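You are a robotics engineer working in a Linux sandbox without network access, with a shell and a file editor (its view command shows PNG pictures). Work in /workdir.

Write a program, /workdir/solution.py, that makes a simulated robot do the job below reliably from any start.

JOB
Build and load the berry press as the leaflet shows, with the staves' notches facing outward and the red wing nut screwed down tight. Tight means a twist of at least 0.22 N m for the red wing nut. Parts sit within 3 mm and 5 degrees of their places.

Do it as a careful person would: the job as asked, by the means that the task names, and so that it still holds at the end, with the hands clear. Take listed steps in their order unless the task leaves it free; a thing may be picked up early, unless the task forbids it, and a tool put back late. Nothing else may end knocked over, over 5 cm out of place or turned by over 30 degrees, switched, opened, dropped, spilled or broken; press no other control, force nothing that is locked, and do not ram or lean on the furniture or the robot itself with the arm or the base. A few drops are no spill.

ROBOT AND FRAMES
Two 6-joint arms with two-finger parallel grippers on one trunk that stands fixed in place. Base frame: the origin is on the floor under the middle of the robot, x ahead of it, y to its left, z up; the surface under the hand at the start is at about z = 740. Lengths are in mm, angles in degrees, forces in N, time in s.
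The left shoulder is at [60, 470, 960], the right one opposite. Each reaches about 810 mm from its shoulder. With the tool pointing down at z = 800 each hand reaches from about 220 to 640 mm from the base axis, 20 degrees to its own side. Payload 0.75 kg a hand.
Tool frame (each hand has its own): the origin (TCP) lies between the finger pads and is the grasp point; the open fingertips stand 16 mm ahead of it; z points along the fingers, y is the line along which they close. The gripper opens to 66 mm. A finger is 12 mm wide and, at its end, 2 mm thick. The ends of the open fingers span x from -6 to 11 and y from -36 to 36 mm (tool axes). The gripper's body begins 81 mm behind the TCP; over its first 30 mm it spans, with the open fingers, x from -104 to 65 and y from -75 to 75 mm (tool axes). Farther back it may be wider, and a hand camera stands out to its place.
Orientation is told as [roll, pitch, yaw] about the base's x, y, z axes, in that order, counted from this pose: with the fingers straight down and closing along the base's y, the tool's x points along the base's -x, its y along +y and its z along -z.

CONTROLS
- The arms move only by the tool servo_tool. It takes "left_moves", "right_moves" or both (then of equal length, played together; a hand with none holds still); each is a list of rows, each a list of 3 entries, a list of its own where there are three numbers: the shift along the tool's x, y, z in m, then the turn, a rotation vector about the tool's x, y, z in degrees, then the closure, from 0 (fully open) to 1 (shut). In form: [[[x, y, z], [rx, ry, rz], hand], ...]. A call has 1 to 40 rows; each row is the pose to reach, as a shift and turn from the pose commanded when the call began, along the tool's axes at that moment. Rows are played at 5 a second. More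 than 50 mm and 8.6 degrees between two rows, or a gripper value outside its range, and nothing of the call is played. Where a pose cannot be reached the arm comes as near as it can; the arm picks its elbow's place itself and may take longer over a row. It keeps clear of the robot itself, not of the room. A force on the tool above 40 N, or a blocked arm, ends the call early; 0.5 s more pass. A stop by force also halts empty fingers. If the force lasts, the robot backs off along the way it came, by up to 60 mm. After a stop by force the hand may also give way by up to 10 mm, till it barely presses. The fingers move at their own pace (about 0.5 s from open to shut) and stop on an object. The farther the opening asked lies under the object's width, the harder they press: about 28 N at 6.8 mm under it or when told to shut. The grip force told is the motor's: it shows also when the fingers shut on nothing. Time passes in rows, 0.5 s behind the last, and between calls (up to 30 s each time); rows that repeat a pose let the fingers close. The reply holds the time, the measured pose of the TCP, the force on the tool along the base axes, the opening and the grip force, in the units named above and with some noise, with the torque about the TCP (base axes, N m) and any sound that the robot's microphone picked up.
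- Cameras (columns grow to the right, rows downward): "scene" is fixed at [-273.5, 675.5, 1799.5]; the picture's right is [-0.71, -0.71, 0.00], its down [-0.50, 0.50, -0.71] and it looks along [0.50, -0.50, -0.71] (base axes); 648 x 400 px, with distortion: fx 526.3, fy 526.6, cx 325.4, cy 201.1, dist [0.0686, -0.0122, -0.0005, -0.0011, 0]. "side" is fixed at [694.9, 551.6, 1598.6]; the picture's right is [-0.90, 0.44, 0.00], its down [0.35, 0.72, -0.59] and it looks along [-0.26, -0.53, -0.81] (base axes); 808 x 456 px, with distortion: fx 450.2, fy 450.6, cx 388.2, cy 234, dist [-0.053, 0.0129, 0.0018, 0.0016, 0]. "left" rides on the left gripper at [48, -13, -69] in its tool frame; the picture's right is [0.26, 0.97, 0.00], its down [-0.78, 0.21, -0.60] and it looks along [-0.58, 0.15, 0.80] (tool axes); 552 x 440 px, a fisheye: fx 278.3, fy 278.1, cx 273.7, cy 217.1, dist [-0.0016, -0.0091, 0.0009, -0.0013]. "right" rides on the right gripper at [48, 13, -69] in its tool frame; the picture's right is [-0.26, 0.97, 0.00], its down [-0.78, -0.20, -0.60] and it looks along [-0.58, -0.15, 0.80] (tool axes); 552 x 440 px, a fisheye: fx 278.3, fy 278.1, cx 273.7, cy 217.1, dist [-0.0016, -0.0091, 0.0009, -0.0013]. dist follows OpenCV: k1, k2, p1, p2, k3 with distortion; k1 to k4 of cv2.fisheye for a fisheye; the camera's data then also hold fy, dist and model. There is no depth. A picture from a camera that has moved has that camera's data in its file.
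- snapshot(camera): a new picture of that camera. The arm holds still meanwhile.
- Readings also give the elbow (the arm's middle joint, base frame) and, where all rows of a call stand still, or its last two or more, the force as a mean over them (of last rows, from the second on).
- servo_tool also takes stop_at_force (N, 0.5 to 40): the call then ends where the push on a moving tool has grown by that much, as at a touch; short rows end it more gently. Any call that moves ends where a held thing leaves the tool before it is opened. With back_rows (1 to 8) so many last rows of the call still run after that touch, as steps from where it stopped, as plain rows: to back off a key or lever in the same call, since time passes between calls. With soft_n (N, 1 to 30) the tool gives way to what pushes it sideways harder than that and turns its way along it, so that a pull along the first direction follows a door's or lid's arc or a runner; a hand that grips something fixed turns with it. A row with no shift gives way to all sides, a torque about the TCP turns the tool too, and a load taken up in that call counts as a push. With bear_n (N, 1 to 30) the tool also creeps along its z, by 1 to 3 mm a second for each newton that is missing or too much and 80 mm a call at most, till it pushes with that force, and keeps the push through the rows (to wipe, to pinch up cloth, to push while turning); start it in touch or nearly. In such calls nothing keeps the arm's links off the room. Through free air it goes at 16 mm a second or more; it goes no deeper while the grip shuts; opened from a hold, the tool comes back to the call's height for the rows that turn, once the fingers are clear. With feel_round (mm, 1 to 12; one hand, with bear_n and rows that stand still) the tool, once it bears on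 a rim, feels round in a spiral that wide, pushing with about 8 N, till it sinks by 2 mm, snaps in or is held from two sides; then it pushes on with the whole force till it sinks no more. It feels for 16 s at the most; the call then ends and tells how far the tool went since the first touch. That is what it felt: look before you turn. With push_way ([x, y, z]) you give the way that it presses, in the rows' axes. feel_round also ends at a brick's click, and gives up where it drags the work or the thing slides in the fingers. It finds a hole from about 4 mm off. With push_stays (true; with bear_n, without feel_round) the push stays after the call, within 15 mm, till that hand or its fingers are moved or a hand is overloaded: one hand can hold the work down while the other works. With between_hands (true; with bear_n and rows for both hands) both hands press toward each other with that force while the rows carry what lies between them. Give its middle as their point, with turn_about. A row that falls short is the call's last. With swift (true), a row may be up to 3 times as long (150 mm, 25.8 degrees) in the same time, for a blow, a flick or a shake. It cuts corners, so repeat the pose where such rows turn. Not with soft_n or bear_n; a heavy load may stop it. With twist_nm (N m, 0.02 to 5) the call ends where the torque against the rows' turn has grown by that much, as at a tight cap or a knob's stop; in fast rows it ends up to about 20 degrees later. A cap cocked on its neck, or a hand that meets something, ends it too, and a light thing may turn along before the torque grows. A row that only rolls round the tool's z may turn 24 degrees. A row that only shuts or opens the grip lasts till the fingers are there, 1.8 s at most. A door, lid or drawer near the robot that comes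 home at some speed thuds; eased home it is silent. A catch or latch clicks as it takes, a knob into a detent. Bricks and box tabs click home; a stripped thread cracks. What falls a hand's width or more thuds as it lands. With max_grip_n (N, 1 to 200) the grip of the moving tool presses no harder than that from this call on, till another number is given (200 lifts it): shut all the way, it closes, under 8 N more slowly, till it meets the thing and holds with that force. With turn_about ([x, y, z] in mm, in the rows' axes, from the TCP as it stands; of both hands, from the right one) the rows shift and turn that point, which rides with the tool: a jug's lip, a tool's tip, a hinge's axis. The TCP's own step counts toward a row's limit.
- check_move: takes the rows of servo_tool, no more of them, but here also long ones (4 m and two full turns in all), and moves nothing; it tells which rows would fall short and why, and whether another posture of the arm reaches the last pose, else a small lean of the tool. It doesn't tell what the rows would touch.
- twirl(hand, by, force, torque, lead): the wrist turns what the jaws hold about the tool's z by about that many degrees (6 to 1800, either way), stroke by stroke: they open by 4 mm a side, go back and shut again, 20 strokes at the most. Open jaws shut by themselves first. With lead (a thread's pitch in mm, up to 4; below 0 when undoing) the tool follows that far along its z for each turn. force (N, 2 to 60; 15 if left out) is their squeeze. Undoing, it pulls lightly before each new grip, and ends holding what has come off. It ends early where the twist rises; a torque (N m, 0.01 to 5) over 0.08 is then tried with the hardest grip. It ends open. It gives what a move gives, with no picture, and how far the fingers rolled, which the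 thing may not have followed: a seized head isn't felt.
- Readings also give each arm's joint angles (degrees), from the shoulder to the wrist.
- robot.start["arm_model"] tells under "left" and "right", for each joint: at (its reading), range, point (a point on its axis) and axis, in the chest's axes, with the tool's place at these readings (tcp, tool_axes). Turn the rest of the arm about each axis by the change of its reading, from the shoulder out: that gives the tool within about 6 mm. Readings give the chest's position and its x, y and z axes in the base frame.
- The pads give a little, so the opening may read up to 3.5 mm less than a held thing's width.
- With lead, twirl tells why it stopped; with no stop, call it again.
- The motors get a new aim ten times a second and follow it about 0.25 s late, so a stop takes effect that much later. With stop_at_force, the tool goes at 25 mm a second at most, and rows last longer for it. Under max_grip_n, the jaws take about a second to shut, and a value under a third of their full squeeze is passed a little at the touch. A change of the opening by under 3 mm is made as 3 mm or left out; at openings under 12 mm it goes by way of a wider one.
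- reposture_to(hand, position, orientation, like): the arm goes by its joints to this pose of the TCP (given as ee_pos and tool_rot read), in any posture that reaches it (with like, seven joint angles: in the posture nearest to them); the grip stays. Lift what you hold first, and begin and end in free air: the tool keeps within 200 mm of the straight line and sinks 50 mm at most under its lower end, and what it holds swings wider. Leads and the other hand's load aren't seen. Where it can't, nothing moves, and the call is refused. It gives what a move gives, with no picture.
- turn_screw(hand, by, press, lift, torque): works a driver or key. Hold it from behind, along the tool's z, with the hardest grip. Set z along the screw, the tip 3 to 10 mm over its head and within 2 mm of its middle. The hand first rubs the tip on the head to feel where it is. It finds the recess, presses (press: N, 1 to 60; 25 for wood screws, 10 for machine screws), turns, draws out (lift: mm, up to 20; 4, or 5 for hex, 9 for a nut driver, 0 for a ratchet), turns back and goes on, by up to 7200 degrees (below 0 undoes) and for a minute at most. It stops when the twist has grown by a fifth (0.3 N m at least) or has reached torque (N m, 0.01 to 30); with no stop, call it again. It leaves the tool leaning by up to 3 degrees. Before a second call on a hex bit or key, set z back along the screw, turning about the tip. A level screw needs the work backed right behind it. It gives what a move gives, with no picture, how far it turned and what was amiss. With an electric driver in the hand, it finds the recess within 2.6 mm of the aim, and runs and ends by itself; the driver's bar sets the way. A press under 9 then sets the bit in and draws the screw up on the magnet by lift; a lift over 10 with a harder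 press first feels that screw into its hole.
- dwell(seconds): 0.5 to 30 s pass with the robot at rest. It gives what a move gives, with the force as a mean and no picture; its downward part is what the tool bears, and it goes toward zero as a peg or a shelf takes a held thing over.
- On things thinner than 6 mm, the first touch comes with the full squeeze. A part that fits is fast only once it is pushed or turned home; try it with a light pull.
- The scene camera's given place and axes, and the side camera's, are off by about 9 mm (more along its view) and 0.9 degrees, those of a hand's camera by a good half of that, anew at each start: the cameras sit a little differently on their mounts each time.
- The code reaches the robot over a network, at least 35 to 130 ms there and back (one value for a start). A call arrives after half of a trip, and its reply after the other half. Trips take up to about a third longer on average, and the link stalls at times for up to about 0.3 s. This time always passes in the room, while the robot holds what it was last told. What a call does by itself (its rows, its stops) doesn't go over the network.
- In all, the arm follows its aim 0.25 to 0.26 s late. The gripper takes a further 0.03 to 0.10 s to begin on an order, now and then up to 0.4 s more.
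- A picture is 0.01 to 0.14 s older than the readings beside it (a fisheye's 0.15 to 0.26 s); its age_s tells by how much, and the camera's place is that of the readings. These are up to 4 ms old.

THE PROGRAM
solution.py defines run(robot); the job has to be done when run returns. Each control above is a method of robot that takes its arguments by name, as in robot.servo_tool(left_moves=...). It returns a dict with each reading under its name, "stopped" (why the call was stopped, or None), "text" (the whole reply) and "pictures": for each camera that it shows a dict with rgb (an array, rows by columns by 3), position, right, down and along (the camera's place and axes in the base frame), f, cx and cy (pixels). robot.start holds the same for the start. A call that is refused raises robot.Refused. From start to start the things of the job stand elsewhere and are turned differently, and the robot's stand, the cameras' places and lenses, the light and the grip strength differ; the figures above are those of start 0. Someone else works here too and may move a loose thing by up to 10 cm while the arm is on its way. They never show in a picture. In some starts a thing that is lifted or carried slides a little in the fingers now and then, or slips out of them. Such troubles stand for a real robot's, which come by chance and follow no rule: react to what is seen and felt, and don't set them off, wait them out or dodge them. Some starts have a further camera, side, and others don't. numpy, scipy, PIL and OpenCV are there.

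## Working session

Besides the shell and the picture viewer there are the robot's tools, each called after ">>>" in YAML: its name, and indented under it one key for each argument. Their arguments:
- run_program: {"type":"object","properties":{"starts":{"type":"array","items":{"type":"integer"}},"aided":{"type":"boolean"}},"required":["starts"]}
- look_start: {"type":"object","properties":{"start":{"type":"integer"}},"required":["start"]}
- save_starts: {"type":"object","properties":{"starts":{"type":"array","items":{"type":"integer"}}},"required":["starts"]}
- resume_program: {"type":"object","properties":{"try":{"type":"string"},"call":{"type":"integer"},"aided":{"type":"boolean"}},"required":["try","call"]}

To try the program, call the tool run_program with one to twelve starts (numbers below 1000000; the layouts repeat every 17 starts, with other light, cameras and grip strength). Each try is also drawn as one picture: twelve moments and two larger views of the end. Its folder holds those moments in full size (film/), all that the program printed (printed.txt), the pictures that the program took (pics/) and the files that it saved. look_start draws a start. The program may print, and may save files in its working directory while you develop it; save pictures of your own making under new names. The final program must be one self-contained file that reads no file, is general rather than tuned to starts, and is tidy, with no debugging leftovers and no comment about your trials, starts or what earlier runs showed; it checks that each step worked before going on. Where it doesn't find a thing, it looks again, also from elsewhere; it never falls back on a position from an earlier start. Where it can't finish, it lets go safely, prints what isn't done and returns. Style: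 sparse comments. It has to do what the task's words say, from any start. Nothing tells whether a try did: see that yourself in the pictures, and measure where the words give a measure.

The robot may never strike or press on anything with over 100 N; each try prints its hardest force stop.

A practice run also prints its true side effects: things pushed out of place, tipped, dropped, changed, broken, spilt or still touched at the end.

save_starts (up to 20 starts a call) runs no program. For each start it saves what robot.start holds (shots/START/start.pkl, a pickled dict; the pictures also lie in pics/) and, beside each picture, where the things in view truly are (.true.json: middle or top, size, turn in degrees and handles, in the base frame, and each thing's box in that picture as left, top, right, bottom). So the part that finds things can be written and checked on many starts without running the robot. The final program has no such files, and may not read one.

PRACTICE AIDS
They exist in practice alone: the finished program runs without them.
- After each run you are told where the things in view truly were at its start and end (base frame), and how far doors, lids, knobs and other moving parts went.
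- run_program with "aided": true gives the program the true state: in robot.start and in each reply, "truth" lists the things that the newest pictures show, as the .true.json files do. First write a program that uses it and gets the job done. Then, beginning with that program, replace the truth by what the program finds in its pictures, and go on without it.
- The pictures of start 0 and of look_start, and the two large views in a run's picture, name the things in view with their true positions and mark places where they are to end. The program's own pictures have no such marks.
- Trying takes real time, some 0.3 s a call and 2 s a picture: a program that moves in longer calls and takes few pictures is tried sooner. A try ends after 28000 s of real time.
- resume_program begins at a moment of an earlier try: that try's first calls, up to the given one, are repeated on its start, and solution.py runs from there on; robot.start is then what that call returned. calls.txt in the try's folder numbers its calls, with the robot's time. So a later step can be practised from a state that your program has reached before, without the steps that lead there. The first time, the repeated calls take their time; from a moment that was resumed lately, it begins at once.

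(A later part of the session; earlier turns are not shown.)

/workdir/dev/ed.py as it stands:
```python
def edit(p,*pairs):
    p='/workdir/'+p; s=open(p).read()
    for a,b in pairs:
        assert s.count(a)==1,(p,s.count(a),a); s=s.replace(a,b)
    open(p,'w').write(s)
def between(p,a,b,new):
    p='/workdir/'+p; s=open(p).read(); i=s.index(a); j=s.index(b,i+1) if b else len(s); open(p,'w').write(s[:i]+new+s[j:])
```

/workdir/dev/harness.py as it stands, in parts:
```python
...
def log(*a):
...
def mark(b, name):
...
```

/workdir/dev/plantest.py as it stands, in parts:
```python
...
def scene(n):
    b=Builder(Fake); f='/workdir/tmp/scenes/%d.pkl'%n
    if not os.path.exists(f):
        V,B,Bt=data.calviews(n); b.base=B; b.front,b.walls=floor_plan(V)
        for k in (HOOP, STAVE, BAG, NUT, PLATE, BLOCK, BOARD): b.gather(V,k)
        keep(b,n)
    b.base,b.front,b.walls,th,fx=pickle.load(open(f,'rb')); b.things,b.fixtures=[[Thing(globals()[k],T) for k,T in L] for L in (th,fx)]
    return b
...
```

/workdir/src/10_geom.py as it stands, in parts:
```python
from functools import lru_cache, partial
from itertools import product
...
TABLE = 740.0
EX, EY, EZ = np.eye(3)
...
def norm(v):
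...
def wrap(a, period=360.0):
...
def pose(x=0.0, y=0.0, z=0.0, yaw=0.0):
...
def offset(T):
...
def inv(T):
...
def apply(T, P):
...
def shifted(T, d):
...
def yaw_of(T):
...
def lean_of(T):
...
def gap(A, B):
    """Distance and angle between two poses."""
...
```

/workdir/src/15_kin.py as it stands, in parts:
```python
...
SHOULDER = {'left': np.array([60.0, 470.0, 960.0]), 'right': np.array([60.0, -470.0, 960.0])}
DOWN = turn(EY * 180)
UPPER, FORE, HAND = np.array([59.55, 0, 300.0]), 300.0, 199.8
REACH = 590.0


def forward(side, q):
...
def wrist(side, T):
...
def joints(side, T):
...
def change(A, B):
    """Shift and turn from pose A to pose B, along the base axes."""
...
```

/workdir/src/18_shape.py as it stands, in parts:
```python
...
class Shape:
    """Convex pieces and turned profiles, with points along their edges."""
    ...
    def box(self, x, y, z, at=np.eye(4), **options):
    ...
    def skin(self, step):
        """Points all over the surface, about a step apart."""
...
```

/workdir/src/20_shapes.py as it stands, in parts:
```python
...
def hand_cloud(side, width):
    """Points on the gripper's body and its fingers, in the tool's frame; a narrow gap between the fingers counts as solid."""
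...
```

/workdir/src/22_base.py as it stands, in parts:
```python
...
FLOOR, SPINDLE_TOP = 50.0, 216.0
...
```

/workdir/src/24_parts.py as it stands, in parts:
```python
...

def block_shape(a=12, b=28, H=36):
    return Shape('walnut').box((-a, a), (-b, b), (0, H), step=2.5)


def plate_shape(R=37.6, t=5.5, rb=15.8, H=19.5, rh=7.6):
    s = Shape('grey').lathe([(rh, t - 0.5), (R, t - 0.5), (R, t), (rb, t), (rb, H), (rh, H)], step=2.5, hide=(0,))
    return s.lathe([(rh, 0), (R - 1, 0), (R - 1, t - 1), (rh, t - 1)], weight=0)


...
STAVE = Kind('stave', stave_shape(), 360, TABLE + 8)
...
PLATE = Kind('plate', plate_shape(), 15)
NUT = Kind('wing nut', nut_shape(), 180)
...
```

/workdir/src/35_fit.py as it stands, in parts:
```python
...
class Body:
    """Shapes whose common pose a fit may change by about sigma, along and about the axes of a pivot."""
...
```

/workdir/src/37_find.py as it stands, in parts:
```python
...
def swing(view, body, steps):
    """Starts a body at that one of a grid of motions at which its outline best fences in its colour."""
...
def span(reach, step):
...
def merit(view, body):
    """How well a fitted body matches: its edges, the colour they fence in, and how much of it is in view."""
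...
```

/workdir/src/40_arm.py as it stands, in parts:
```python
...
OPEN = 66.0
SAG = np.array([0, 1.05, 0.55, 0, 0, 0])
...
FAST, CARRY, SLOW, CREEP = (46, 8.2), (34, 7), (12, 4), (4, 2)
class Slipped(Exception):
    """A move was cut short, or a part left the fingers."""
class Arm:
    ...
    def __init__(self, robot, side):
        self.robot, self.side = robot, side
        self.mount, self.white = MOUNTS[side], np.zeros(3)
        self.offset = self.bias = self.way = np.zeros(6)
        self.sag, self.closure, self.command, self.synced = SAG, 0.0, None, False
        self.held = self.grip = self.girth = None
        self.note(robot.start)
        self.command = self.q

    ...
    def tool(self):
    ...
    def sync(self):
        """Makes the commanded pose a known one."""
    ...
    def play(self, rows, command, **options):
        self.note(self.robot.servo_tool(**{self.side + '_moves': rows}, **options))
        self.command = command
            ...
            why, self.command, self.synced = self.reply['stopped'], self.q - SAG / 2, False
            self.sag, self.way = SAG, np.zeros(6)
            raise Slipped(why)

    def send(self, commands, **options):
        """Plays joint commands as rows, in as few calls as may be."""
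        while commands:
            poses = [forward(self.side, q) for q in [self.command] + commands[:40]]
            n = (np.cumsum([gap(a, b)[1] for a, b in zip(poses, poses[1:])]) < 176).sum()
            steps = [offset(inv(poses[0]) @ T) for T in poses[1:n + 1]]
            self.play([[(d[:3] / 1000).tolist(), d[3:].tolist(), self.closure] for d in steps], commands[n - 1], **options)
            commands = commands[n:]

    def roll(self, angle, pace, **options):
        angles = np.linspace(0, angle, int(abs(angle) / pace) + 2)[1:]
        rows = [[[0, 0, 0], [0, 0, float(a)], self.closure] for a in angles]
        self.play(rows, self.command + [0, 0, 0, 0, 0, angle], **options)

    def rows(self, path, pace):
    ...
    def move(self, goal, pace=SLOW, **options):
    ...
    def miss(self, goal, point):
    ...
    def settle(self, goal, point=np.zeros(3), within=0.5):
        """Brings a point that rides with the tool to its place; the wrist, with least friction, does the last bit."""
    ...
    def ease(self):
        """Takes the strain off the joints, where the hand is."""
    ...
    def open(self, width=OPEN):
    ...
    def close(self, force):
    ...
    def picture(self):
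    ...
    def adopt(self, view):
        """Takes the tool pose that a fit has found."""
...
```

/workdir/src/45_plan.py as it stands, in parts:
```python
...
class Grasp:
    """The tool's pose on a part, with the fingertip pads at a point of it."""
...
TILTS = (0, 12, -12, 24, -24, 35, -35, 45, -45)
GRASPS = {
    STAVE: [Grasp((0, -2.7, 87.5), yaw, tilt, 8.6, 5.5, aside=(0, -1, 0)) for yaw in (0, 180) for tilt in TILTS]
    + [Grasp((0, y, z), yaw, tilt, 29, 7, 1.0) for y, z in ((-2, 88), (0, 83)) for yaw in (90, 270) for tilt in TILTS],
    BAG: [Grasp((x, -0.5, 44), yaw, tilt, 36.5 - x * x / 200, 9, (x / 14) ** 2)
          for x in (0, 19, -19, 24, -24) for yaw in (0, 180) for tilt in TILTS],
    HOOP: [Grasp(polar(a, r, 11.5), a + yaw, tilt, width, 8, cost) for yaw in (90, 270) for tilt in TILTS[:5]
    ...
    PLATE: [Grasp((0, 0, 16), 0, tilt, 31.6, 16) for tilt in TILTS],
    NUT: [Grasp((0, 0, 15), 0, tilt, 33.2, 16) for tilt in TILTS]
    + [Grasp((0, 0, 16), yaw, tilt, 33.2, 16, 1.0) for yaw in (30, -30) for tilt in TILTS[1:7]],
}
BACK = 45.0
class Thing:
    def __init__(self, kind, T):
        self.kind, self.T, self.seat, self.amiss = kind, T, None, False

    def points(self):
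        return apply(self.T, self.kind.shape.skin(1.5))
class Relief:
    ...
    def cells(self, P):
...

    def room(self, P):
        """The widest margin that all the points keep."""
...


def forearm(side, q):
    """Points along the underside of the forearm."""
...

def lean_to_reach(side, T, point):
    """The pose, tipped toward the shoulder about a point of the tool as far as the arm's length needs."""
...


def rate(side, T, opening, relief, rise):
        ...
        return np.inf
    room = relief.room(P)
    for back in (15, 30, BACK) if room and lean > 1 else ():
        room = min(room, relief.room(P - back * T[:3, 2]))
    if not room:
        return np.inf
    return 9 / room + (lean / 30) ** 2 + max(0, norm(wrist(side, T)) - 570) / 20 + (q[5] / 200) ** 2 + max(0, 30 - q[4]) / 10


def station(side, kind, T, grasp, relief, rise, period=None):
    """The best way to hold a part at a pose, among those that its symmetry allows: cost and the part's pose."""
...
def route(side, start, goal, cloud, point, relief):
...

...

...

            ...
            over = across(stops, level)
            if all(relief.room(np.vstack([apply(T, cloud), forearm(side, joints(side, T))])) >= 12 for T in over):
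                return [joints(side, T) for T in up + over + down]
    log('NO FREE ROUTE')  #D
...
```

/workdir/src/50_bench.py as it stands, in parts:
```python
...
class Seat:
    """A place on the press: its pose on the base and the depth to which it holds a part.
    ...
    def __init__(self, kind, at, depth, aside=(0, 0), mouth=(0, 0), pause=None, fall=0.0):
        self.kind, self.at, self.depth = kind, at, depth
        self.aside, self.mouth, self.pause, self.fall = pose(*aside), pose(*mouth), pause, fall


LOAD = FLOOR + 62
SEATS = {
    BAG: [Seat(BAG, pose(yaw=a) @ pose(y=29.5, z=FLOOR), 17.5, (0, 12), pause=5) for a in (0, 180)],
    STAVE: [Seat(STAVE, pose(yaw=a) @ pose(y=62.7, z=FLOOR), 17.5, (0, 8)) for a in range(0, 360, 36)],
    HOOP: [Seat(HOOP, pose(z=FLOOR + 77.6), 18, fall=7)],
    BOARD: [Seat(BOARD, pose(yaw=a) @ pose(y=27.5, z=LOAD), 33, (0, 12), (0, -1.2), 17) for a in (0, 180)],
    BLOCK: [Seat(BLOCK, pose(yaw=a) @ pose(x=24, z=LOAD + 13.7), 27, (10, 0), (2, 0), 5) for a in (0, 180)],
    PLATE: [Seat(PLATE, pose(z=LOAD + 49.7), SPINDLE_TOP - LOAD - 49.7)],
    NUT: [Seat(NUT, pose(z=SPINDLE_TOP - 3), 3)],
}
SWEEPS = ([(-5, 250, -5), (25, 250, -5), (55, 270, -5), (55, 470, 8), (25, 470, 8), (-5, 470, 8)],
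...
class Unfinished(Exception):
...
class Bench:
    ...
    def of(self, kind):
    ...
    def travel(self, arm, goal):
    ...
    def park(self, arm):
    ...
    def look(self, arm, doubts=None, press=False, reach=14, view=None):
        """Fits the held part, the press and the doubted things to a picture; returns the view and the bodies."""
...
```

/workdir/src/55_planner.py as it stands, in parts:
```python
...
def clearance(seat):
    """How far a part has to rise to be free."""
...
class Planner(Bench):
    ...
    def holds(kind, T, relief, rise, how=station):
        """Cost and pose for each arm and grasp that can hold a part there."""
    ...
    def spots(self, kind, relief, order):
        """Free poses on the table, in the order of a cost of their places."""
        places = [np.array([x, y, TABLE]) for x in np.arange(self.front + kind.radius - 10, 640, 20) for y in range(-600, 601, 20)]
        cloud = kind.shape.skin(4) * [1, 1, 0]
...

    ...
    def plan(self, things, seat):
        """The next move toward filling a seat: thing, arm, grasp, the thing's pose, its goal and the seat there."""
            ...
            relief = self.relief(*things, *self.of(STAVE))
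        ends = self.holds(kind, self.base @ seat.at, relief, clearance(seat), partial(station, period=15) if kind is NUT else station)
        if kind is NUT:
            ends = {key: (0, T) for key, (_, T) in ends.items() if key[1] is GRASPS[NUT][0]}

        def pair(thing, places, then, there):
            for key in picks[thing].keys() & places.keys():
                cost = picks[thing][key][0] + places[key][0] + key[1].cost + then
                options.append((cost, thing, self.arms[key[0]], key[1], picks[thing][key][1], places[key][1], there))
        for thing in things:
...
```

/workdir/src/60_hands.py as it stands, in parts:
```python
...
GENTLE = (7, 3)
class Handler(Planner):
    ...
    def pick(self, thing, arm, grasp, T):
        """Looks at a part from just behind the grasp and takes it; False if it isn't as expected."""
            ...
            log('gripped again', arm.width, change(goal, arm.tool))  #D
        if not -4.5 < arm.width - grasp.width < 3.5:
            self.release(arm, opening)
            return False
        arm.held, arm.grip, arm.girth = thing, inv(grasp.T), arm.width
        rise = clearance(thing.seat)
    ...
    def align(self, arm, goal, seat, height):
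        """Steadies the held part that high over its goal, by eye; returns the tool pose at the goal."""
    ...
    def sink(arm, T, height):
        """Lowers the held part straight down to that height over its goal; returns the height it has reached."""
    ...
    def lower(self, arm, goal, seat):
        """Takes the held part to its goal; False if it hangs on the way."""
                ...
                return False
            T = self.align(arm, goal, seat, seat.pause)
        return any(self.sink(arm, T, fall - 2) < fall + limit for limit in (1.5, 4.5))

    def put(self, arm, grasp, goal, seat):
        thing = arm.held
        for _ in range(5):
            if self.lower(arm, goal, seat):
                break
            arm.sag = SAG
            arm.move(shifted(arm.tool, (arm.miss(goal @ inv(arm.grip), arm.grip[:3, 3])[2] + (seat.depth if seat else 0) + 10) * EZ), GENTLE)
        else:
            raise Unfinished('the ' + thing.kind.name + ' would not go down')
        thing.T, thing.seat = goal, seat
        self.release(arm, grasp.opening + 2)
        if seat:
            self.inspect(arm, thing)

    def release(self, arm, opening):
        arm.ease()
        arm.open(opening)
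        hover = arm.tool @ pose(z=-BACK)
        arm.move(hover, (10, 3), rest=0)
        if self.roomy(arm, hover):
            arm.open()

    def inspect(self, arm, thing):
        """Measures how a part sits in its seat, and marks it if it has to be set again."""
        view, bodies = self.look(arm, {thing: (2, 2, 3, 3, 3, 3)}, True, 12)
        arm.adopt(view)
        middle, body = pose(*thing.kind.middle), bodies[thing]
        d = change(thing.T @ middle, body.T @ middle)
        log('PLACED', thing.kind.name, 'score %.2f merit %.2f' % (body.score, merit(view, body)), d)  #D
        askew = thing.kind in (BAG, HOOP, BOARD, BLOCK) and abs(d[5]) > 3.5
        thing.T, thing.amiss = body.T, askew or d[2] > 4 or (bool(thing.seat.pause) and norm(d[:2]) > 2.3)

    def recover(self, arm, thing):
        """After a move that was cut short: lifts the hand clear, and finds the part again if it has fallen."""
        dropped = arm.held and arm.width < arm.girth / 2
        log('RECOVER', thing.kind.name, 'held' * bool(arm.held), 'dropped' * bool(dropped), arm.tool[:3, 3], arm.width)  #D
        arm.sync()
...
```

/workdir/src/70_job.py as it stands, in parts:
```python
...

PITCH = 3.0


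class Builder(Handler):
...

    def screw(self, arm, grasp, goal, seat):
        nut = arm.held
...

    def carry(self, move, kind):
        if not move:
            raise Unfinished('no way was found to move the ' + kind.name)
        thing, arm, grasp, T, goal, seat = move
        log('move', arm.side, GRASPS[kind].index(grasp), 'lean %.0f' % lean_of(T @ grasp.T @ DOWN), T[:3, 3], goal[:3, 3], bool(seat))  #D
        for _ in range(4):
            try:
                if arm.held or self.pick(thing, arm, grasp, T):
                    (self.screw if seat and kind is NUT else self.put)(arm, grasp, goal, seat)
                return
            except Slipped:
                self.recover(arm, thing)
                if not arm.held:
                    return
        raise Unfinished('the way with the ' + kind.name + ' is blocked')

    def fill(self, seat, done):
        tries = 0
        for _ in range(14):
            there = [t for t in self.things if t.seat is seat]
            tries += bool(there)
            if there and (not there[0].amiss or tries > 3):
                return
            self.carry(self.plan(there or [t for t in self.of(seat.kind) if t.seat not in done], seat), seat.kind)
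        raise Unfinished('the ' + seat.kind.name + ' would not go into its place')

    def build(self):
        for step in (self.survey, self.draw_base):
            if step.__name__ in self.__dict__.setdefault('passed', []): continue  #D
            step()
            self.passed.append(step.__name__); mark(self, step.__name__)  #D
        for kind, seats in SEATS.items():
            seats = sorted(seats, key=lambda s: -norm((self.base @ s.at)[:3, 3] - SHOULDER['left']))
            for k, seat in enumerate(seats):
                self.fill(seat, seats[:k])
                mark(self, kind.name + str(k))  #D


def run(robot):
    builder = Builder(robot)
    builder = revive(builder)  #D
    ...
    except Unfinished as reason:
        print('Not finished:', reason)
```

View /workdir/tmp/a.png

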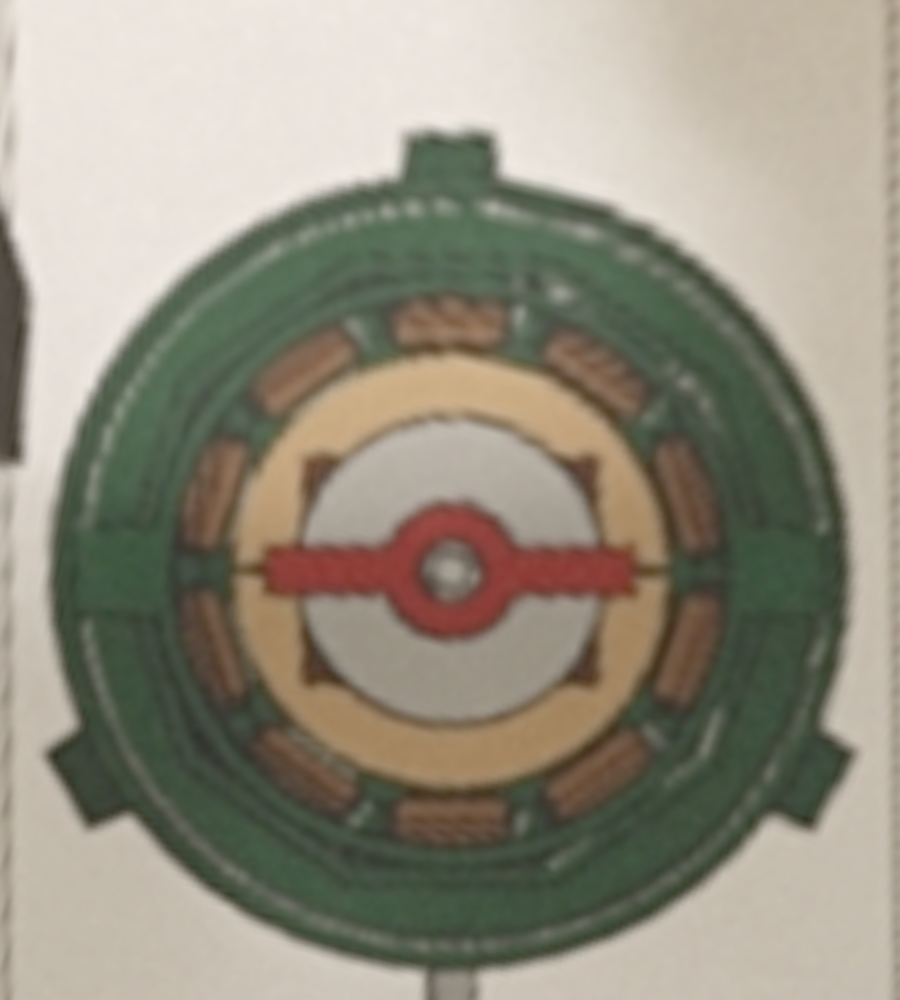

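```bash
cd /workdir/dev; cat > e1.py <<'E'
from ed import *
# shapes
between('src/24_parts.py','def block_shape','def plate_shape','''def block_shape():
    return Shape('walnut').box((-11.1, 11.1), (-27.1, 27.1), (0.9, 35.1), step=2.5)


''')
# arm
edit('src/40_arm.py',
("""            self.sag, self.way = SAG, np.zeros(6)
            raise Slipped(why)
""","""            self.sag, self.way = SAG, np.zeros(6)
            raise Slipped(why)
        if 'out of reach' in self.reply['text']:
            log('SHORT', [l[:170] for l in self.reply['text'].split('\\n') if 'out of reach' in l])  #D
            short = gap(forward(self.side, command + SAG), forward(self.side, self.q))[0]
            self.command, self.sag, self.way = self.q - SAG / 2, SAG, np.zeros(6)
            self.sync()
            if short > 14:
                raise Slipped('out of reach')
"""),
("""        angles = np.linspace(0, angle, int(abs(angle) / pace) + 2)[1:]
        rows = [[[0, 0, 0], [0, 0, float(a)], self.closure] for a in angles]
        self.play(rows, self.command + [0, 0, 0, 0, 0, angle], **options)
""","""        calls = int(abs(angle) / min(39 * pace, 190)) + 1
        rows = [[[0, 0, 0], [0, 0, float(a)], self.closure] for a in np.linspace(0, angle / calls, int(abs(angle) / calls / pace) + 2)[1:]]
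        for _ in range(calls):
            self.play(rows, self.command + [0, 0, 0, 0, 0, angle / calls], **options)
"""))
edit('src/45_plan.py',
("""        self.kind, self.T, self.seat, self.amiss = kind, T, None, False
""","""        self.kind, self.T, self.seat, self.amiss = kind, T, None, False
        self.failures = Counter()
"""),
("""def lean_to_reach(""","""def leeway(side, T):
    \"\"\"How far the hand keeps from the platform that the arms stand on.\"\"\"
    return (apply(T, hand_cloud(side, OPEN)[::4])[:, ::2] - PLATFORM).max(1).min()


def lean_to_reach("""),
("""    room = relief.room(P)
    for back in""","""    room, free = relief.room(P), min(leeway(side, T), leeway(side, T @ pose(z=-BACK)))
    for back in"""),
("""    if not room:
        return np.inf
    return 9 / room + (lean / 30) ** 2 + max(0, norm(wrist(side, T)) - 570) / 20 + (q[5] / 200) ** 2 + max(0, 30 - q[4]) / 10
""","""    if not room or free < 0:
        return np.inf
    strain = max(0, norm(wrist(side, T)) - 570) / 20 + (q[5] / 200) ** 2 + max(0, 30 - q[4]) / 10
    return 9 / room + (lean / 30) ** 2 + strain + max(0, 20 - free) / 4
"""),
("""            if all(relief.room(np.vstack([apply(T, cloud), forearm(side, joints(side, T))])) >= 12 for T in over):
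""","""            if all(leeway(side, T) > 10 and relief.room(np.vstack([apply(T, cloud), forearm(side, joints(side, T))])) >= 12 for T in over):
"""),
("""    NUT: [Grasp((0, 0, 15), 0, tilt, 33.2, 16) for tilt in TILTS]
    + [Grasp((0, 0, 16), yaw, tilt, 33.2, 16, 1.0) for yaw in (30, -30) for tilt in TILTS[1:7]],
""","""    NUT: [Grasp((0, 0, 15), 0, tilt, 33.2, 16) for tilt in TILTS]
    + [Grasp((0, 0, 16), yaw, tilt, 33.2, 16, 1.0) for yaw in (30, -30) for tilt in TILTS[:7]],
"""))
edit('src/10_geom.py',("from functools","from collections import Counter\nfrom functools"))
edit('src/15_kin.py',("REACH = 590.0\n","REACH = 590.0\nPLATFORM = np.array([160.0, 838.0])  # its front face and its top\n"))
edit('src/50_bench.py',
("[Seat(NUT, pose(z=SPINDLE_TOP - 3), 3)]","[Seat(NUT, pose(z=THREAD), SPINDLE_TOP - THREAD, fall=3)]"),
("LOAD = FLOOR + 62\n","LOAD, THREAD = FLOOR + 62, 195.0\n"))
edit('src/55_planner.py',
("""        ends = self.holds(kind, self.base @ seat.at, relief, clearance(seat), partial(station, period=15) if kind is NUT else station)
        if kind is NUT:
            ends = {key: (0, T) for key, (_, T) in ends.items() if key[1] is GRASPS[NUT][0]}
""","""        ends = self.holds(kind, self.base @ seat.at, relief, clearance(seat), partial(station, period=15) if kind is NUT else station)
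"""),
("""+ places[key][0] + key[1].cost + then
""","""+ places[key][0] + key[1].cost + then + 2 * thing.failures[key]
"""),
("np.arange(self.front + kind.radius - 10, 640, 20)","np.arange(max(self.front + kind.radius - 10, 245), 640, 20)"))
edit('src/60_hands.py',
("""        if not -4.5 < arm.width - grasp.width < 3.5:
""","""        if not -4.5 < arm.width - grasp.width < 3.5:
            thing.failures[arm.side, grasp] += 1
"""),
("""            T = self.align(arm, goal, seat, seat.pause)
        return any(self.sink(arm, T, fall - 2) < fall + limit for limit in (1.5, 4.5))
""","""            T = self.align(arm, goal, seat, seat.pause)
            height = self.sink(arm, T, 0.5)
            if height > 4.5:
                return False
            arm.settle(shifted(T, height * EZ), arm.grip[:3, 3], 0.8)
            return True
        return any(self.sink(arm, T, fall - 2) < fall + limit for limit in (1.5, 4.5))
"""))
between('src/60_hands.py','    def put(','    def release(','''    def put(self, arm, grasp, goal, seat):
        """Sets the held part down, backing off when it hangs; False if it is still in the hand."""
        thing = arm.held
        for _ in range(4):
            if self.lower(arm, goal, seat):
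                thing.T, thing.seat = goal, seat
                self.release(arm, grasp.opening + 2)
                if seat:
                    self.inspect(arm, thing)
                return True
            arm.sag = SAG
            arm.move(shifted(arm.tool, (arm.miss(goal @ inv(arm.grip), arm.grip[:3, 3])[2] + clearance(seat) + 5) * EZ), GENTLE)
        return False

    def set_aside(self, arm, grasp):
        """Puts the held part on a free spot of the table."""
        kind, relief, home = arm.held.kind, self.relief(arm.held), SHOULDER[arm.side]
        for T in self.spots(kind, relief, lambda p: norm(p - arm.tool[:3, 3]) + 3 * abs(norm((p - home)[:2]) - 430)):
            cost, goal = station(arm.side, kind, T, grasp, relief, clearance(None))
            if cost < 6:
                return self.put(arm, grasp, goal, None)
        return False

''')
between('src/60_hands.py','    def inspect(','    def recover(','''    def inspect(self, arm, thing):
        """Measures how a part and its mate sit in their seats, and marks those that have to be set again."""
        mates = [t for t in self.of(thing.kind) if t is thing or (t.seat and t.seat.pause)]
        view, bodies = self.look(arm, {t: (2, 2, 3, 3, 3, 3) for t in mates}, True, 12)
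        arm.adopt(view)
        for t in mates:
            if t is thing or bodies[t].score > 0.45:
                t.T = bodies[t].T
                t.amiss = t.seat.rejects(inv(self.base) @ t.T)
            log('PLACED' if t is thing else 'mate', t.kind.name, 'score %.2f merit %.2f' % (bodies[t].score, merit(view, bodies[t])), t.seat.error(inv(self.base) @ t.T), 'AMISS' * t.amiss)  #D

''')
edit('src/50_bench.py',
("""pose(*mouth), pause, fall

""","""pose(*mouth), pause, fall

    def error(self, T):
        \"\"\"How far a part at this pose on the base is from its place, along and about the seat's axes.\"\"\"
        T = inv(self.at) @ T
        spin = wrap(yaw_of(T), self.kind.period) * (self.kind not in (PLATE, NUT))
        return np.r_[apply(T, self.kind.middle) - self.kind.middle * ([1, 1, 1] if self.kind.period == 360 else EZ), lean_of(T), spin]

    def rejects(self, T):
        d = self.error(T)
        return bool(d[2] > 4 or (abs(d[4]) > 3.2 and self.kind is not STAVE) or (self.pause and norm(d[:2]) > 2.1))

"""))
between('src/70_job.py','    def screw(','def run(','''    def carry(self, move, kind):
        if not move:
            raise Unfinished('no way was found to move the ' + kind.name)
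        thing, arm, grasp, T, goal, seat = move
        log('move', arm.side, GRASPS[kind].index(grasp), 'lean %.0f' % lean_of(T @ grasp.T @ DOWN), T[:3, 3], goal[:3, 3], bool(seat))  #D
        for attempt in range(6):
            try:
                if not arm.held and (attempt or not self.pick(thing, arm, grasp, T)):
                    return
                if self.put(arm, grasp, goal, seat) if attempt < 3 else self.set_aside(arm, grasp):
                    return
            except Slipped:
                self.recover(arm, thing)
            thing.failures[arm.side, grasp] += 1
        raise Unfinished('the ' + kind.name + ' could not be put down')

    def fill(self, seats):
        """Fills seats of one kind, the farthest first, and sets again what sits badly."""
        kind, resets = seats[0].kind, Counter()
        seats = sorted(seats, key=lambda s: -norm((self.base @ s.at)[:3, 3] - SHOULDER['left']))
        for _ in range(14 + 3 * len(seats)):
            done = [t.seat for t in self.of(kind) if t.seat and (not t.amiss or resets[t.seat] > 2)]
            seat = next((s for s in seats if s not in done), None)
            if seat is None:
                return
            there = [t for t in self.of(kind) if t.seat is seat]
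            resets[seat] += len(there)
            self.carry(self.plan(there or [t for t in self.of(kind) if t.seat not in seats[:seats.index(seat)]], seat), kind)
        raise Unfinished('the ' + kind.name + ' would not go into its place')

    def hub(self, arm, nut):
        """The tool's pose on the nut that leaves the wrist the longest stroke."""
        poses = [pose(*self.base[:2, 3], nut.T[2, 3], yaw_of(nut.T) + a) @ TURNING.T for a in (0, 180)]
        return min(poses, key=lambda T: (joints(arm.side, T)[5] - arm.offset[5] + ROLL) % 360)

    def sight_nut(self, arm, nut):
        """Measures how high the nut stands on the spindle and how it is turned."""
        view = arm.view()
        nut.T = pose(*self.base[:2, 3], nut.T[2, 3], yaw_of(nut.T))
        body = Body(NUT.parts, nut.T, (0.5, 0.5, 6, 1, 1, 40))
        swing(view, body, [[0], [0], span(6, 2), [0], [0], span(88, 4)])
        nut.T = body.T
        view, bodies = self.look(arm, {nut: (0.5, 0.5, 3, 1, 1, 6)}, True, 12, view)
        arm.adopt(view)
        nut.T = bodies[nut].T
        log('nut %.2f' % bodies[nut].score, offset(inv(self.base) @ nut.T), body.d, bodies[nut].d)  #D

    def stroke(self, arm, nut):
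        """Turns the nut on as far as the wrist goes; True if the twist has risen to the mark."""
        arm.roll(joints(arm.side, self.hub(arm, nut))[5] - (arm.q + arm.offset)[5], 23)
        self.sight_nut(arm, nut)
        goal = self.hub(arm, nut)
        spin = joints(arm.side, goal)[5] - (arm.q + arm.offset)[5]
        if abs(spin) > 5:
            arm.roll(spin, 23)
        arm.settle(goal @ pose(z=-RISE), within=1)
        arm.move(goal, GENTLE)
        arm.settle(goal, within=1)
        arm.close(200)
        start, tight = arm.q[5], False
        try:
            if abs(arm.width - TURNING.width) < 4:
                arm.roll(ROLL - start, 3 if nut.T[2, 3] < TABLE + SEATED + 4 else 12, twist_nm=TWIST)
        except Slipped:
            tight = abs(arm.reply[arm.side + '_wrist_torque'][2]) > TWIST - 0.05
        log('stroke', arm.q[5] - start, arm.width, change(goal, arm.tool)[:3], arm.force, arm.reply[arm.side + '_wrist_torque'], tight)  #D
        nut.T = shifted(nut.T @ pose(yaw=start - arm.q[5]), PITCH * (start - arm.q[5]) / 360 * EZ)
        if not arm.synced:
            arm.sync()
        arm.ease()
        arm.open(TURNING.opening)
        arm.move(shifted(arm.tool, RISE * EZ), (10, 3), rest=0)
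        return tight

    def screw(self):
        nut, = self.of(NUT)
        arm = min(self.arms.values(), key=lambda arm: norm((self.base[:3, 3] - SHOULDER[arm.side])[:2]))
        arm.open(TURNING.opening)
        self.travel(arm, lean_to_reach(arm.side, self.hub(arm, nut) @ pose(z=-RISE), np.zeros(3)))
        for _ in range(30):
            try:
                if self.stroke(arm, nut) and nut.T[2, 3] < TABLE + SEATED + 4:
                    self.sight_nut(arm, nut)  #D
                    return
            except Slipped:
                self.recover(arm, nut)
        raise Unfinished('the wing nut would not come tight')

    def build(self):
        for step in (self.survey, self.draw_base):
            if step.__name__ in self.__dict__.setdefault('passed', []): continue  #D
            step()
            self.passed.append(step.__name__); mark(self, step.__name__)  #D
        for seats in SEATS.values():
            self.fill(seats)
            mark(self, seats[0].kind.name)  #D
        self.screw()

    def leave(self):
        """Lets go of what is held and takes the hands away."""
        arm = self.busy
        for _ in range(3 if arm else 0):
            try:
                if arm.held:
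                    self.sink(arm, pose(z=self.relief(arm.held).under(arm.tool @ arm.grip)) @ inv(arm.grip), 0)
                    self.release(arm, arm.width + 8)
                return self.park(arm)
            except Slipped:
                arm.sync()
                arm.open(arm.width + 8)


''')
edit('src/70_job.py',("PITCH = 3.0\n","""TURNING = Grasp((0, 0, 15), 0, 0, 33.2, 16, pad=(0, 0, 8))
PITCH, SEATED, TWIST = 2.3, 181.2, 0.35
ROLL, RISE = 168.0, 26.0
"""),
("""        print('Not finished:', reason)
""","""        print('Not finished:', reason)
    builder.leave()
"""),
("""                    self.sink(arm, pose(z=self.relief(arm.held).under(arm.tool @ arm.grip)) @ inv(arm.grip), 0)
""","""                    arm.move(shifted(arm.tool, self.relief(arm.held).drop(apply(arm.tool @ arm.grip, arm.held.kind.shape.skin(4))) * -EZ), CREEP)
"""))
edit('src/45_plan.py',("""    def room(self, P):""","""    def drop(self, P):
        \"\"\"How far the points can sink before they meet something.\"\"\"
        return (P[:, 2] - np.maximum(self.levels[0][self.cells(P)], TABLE)).min()

    def room(self, P):"""))
E
python3 e1.py && cd .. && python3 build.py && cd dev && sed -i "s/b.things,b.fixtures=\[\[Thing/b.things,b.fixtures=[[Thing/" plantest.py && (timeout 560 python3 plantest.py 0 1 2 3 4 5 6 7 8 > ../tmp/o1 & timeout 560 python3 plantest.py 9 10 11 12 13 14 15 16 > ../tmp/o2; wait; cat ../tmp/o1 ../tmp/o2)
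```

```text
1923 lines
0 ['l70'] awk 105.6>2.0 D 489/601 |p bag r24 r0> l12 |stave l0 l0 l0 l0 l0 l0 l0 l0 l0 l12 |hoop l0 |board r12> l35 r12 |block r12 r24 |plate r24 |g nut r24 36s
1 ['block', 'l170'] awk 106.5>7.0 D 488/692 |p bag r35 r35 |stave l12T> l0 l12T> l0 l12T> l0 l12T> l0 l12T> l0 l0 l0 l0 l0 l0 |hoop l0 |board r12> l24 r35 |block l0 r0> l0 |plate r45 |g nut r45 34s
2 ['l20'] awk 105.1>7.0 D 492/762 |p bag l24 l35 |stave l0 l0 l0 l0 l0 l0 l0 l0 l0 l0 |hoop l0 |board r12> l12 r12> l12 |block r24> l0 r35> l0 |plate r12> l0 |g nut r12> l0 40s
3 ['l120'] awk 105.3>1.8 D 507/567 |p bag r12 r35 |stave l12 l0 l0 l0 l12 l12 l24 l24 l35 l45 |hoop l0 |board r24 r24 |block r12 r45 |plate r12 |g nut r12 17s
4 ['l60'] awk 105.5>7.0 D 488/733 |p bag l24 l35 |stave l0 l0 l0 l0 l0 l0 l0 l0 l0 l0 |hoop l0 |board r0> l12 r0> l12 |block r12> l0 r24> l0 |plate r0> l0 |g nut r12> l0 32s
5 [] awk 7.0>7.0 D 446/715 |p bag l12 r35 |stave l0 l0 l0 l0 l0 l0 l0 l0 l0 l0 |hoop l0 |board r12> l24 r0> l24 |block r45 r12> l0 |plate r35> l0 |g nut r0> l24 27s
6 ['l70'] awk 105.6>4.9 D 492/648 |p bag r24 l35 |stave l0 l0 l0 l0 l0 l0 l0 l0 l0 l0 |hoop l0 |board r12> l12 r0> l12 |block r24 r35 |plate r35 |g nut FAIL 30s
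7 ['hoop', 'l100'] awk 105.0>0.0 D 494/564 |p bag r24 r12> l12 |stave l0 l0 l0 l0 l0 l0 l0 l0 l0 l0 |hoop l0 |board r24 r12 |block r12 l35 |plate r12 |g nut r12 21s
8 ['l30'] awk 105.2>7.0 D 493/737 |p bag l35 l35 |stave l0 l0 l0 l0 l0 l0 l0 l0 l0 l12 |hoop l0 |board r0> l12 r0> l12 |block r35> l0 l45> l0 |plate r12> l0 |g nut r12> l0 27s
9 ['l40'] awk 105.3>7.0 D 494/721 |p bag l24 l35 |stave l0 l0 l0 l0 l0 l0 l0 l0 l0 l12 |hoop l0 |board r0> l12 r0> l12 |block r12> l0 r24> l12 |plate r12> l0 |g nut r0> l0 34s
10 ['hoop', 'l119'] awk 105.8>4.0 D 492/633 |p bag r24 r35 |stave l0 l0 l0 l0 l0 l0 l0 l0 l0 l0 |hoop l0 |board r12> l12 r24 |block r24 r35> l0 |plate r24 |g nut r24 30s
11 ['l20'] awk 105.1>7.0 D 494/700 |p bag r0> l24 r0> l12 |stave l0 l0 l0 l0 l0 l0 l0 l0 l0 l0 |hoop l0 |board r0> l12 r35 |block l35 r24> l12 |plate r45 |g nut r45 28s
12 ['l70'] awk 105.7>4.2 D 495/636 |p bag r24 r35 |stave l12T> l0 l0 l0 l0 l0 l0 l12 l0 l35 l24 |hoop l0 |board r12> l12 r24 |block l0 r24> l0 |plate r24 |g nut r24 34s
13 ['block', 'l130'] awk 106.1>7.0 D 493/715 |p bag l35 r0> l12 |stave l0 l0 l0 l0 l0 l0 l0 l0 l0 l0 |hoop l0 |board r35 r12> l24 |block l0 r35> l0 |plate r35> l0 |g nut r0> l0 51s
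14 ['l30', 'r100'] awk 105.2>0.1 D 493/571 |p bag r12 r12> l12 |stave l0 l0 l0 l0 l0 l0 l0 l0 l0 l0 |hoop l0 |board r24 r12 |block r12 r24> r12 |plate r12 |g nut r12 21s
15 ['l30'] awk 105.2>6.0 D 492/666 |p bag r24 r0> l12 |stave l0 l0 l0 l0 l0 l0 l0 l0 l0 l0 |hoop l0 |board r35> l12 r35 |block l24 r45 |plate r35 |g nut r35 24s
16 ['l90'] awk 105.2>0.0 D 491/560 |p bag r24 r12> l12 |stave l0 l0 l0 l0 l0 l0 l0 l0 l0 l0 |hoop l0 |board r24 r12 |block r0 l35> l0 |plate r12 |g nut r12 22s
```

```bash
cd /workdir/dev; cat > e1.py <<'E'
from ed import *
edit('src/50_bench.py',("self.kind.middle * ([1, 1, 1] if self.kind.period == 360 else EZ)","self.kind.middle"))
edit('src/40_arm.py',("self.held = self.grip = self.girth = None","self.held = self.grasp = self.grip = self.girth = None"))
edit('src/60_hands.py',("arm.held, arm.grip, arm.girth = thing, inv(grasp.T), arm.width","arm.held, arm.grasp, arm.grip, arm.girth = thing, grasp, inv(grasp.T), arm.width"))
between('src/60_hands.py','    def put(','    def release(','''    def put(self, arm, goal, seat):
        """Sets the held part down; where it hangs, backs off and returns False."""
        thing = arm.held
        if not self.lower(arm, goal, seat):
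            arm.sag = SAG
            arm.move(shifted(arm.tool, (arm.miss(goal @ inv(arm.grip), arm.grip[:3, 3])[2] + clearance(seat) + 5) * EZ), GENTLE)
            return False
        thing.T, thing.seat = goal, seat
        self.release(arm, arm.grasp.opening + 2)
        if seat:
            self.inspect(arm, thing)
        return True

    def set_aside(self, arm):
        """Puts the held part on a free spot of the table."""
        kind, relief, home = arm.held.kind, self.relief(arm.held), SHOULDER[arm.side]
        for T in self.spots(kind, relief, lambda p: norm(p - arm.tool[:3, 3]) + 3 * abs(norm((p - home)[:2]) - 430)):
            cost, goal = station(arm.side, kind, T, arm.grasp, relief, clearance(None))
            if cost < 6:
                return self.put(arm, goal, None)
        return False

''')
edit('src/70_job.py',("""        for attempt in range(6):
""","""        for attempt in range(8):
"""),
("self.put(arm, grasp, goal, seat) if attempt < 3 else self.set_aside(arm, grasp):","self.put(arm, goal, seat) if attempt < 5 else self.set_aside(arm):"),
("""                self.recover(arm, thing)
            thing.failures[arm.side, grasp] += 1
""","""                self.recover(arm)
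            thing.failures[arm.side, grasp] += 1
"""),
("self.recover(arm, nut)","self.recover(arm)"))
between('src/70_job.py','    def sight_nut(','    def stroke(','''    def sight_nut(self, arm, nut):
        """Measures how high the nut stands on the spindle and how it is turned."""
        pic, fits = arm.picture(), []
        for spin in (0, 60, -60):
            body = Body(NUT.parts, pose(*self.base[:2, 3], nut.T[2, 3], yaw_of(nut.T) + spin), (0.5, 0.5, 4, 1, 1, 20))
            swing(arm.view(pic), body, [[0], [0], span(6, 2), [0], [0], span(32, 4)])
            nut.T, expected = body.T, nut.T
            view, bodies = self.look(arm, {nut: (0.5, 0.5, 3, 1, 1, 6)}, True, 12, arm.view(pic))
            fits.append((bodies[nut].score, view, bodies[nut].T))
            nut.T = expected
            log('nut %.2f' % bodies[nut].score, offset(inv(self.base) @ bodies[nut].T), body.d[[2, 5]], bodies[nut].d[[2, 5]])  #D
            if bodies[nut].score > 0.45:
                break
        _, view, nut.T = max(fits, key=lambda f: f[0])
        arm.adopt(view)

''')
between('src/70_job.py','    def build(','    def leave(','''    def persist(self, step, *arguments):
        """Takes a step up again after a move of it was cut short."""
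        for attempt in range(4):
            try:
                if attempt and self.busy:
                    self.recover(self.busy)
                    if self.busy.held and not self.set_aside(self.busy):
                        continue
                return step(*arguments)
            except Slipped as reason:
                why = reason
        raise Unfinished('the arm was stopped: %s' % why)

    def build(self):
        for step in (self.survey, self.draw_base):
            if step.__name__ in self.__dict__.setdefault('passed', []): continue  #D
            self.persist(step)
            self.passed.append(step.__name__); mark(self, step.__name__)  #D
        for seats in SEATS.values():
            self.persist(self.fill, seats)
            mark(self, seats[0].kind.name)  #D
        self.persist(self.screw)

''')
edit('src/60_hands.py',("""    def recover(self, arm, thing):""","""    def recover(self, arm):"""),
("""        dropped = arm.held and arm.width < arm.girth / 2
        log('RECOVER', thing.kind.name, 'held'""","""        thing = arm.held
        dropped = thing and arm.width < arm.girth / 2
        log('RECOVER', thing and thing.kind.name, 'held'"""))
E
python3 e1.py && cd .. && python3 build.py
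```

```text
1940 lines
```

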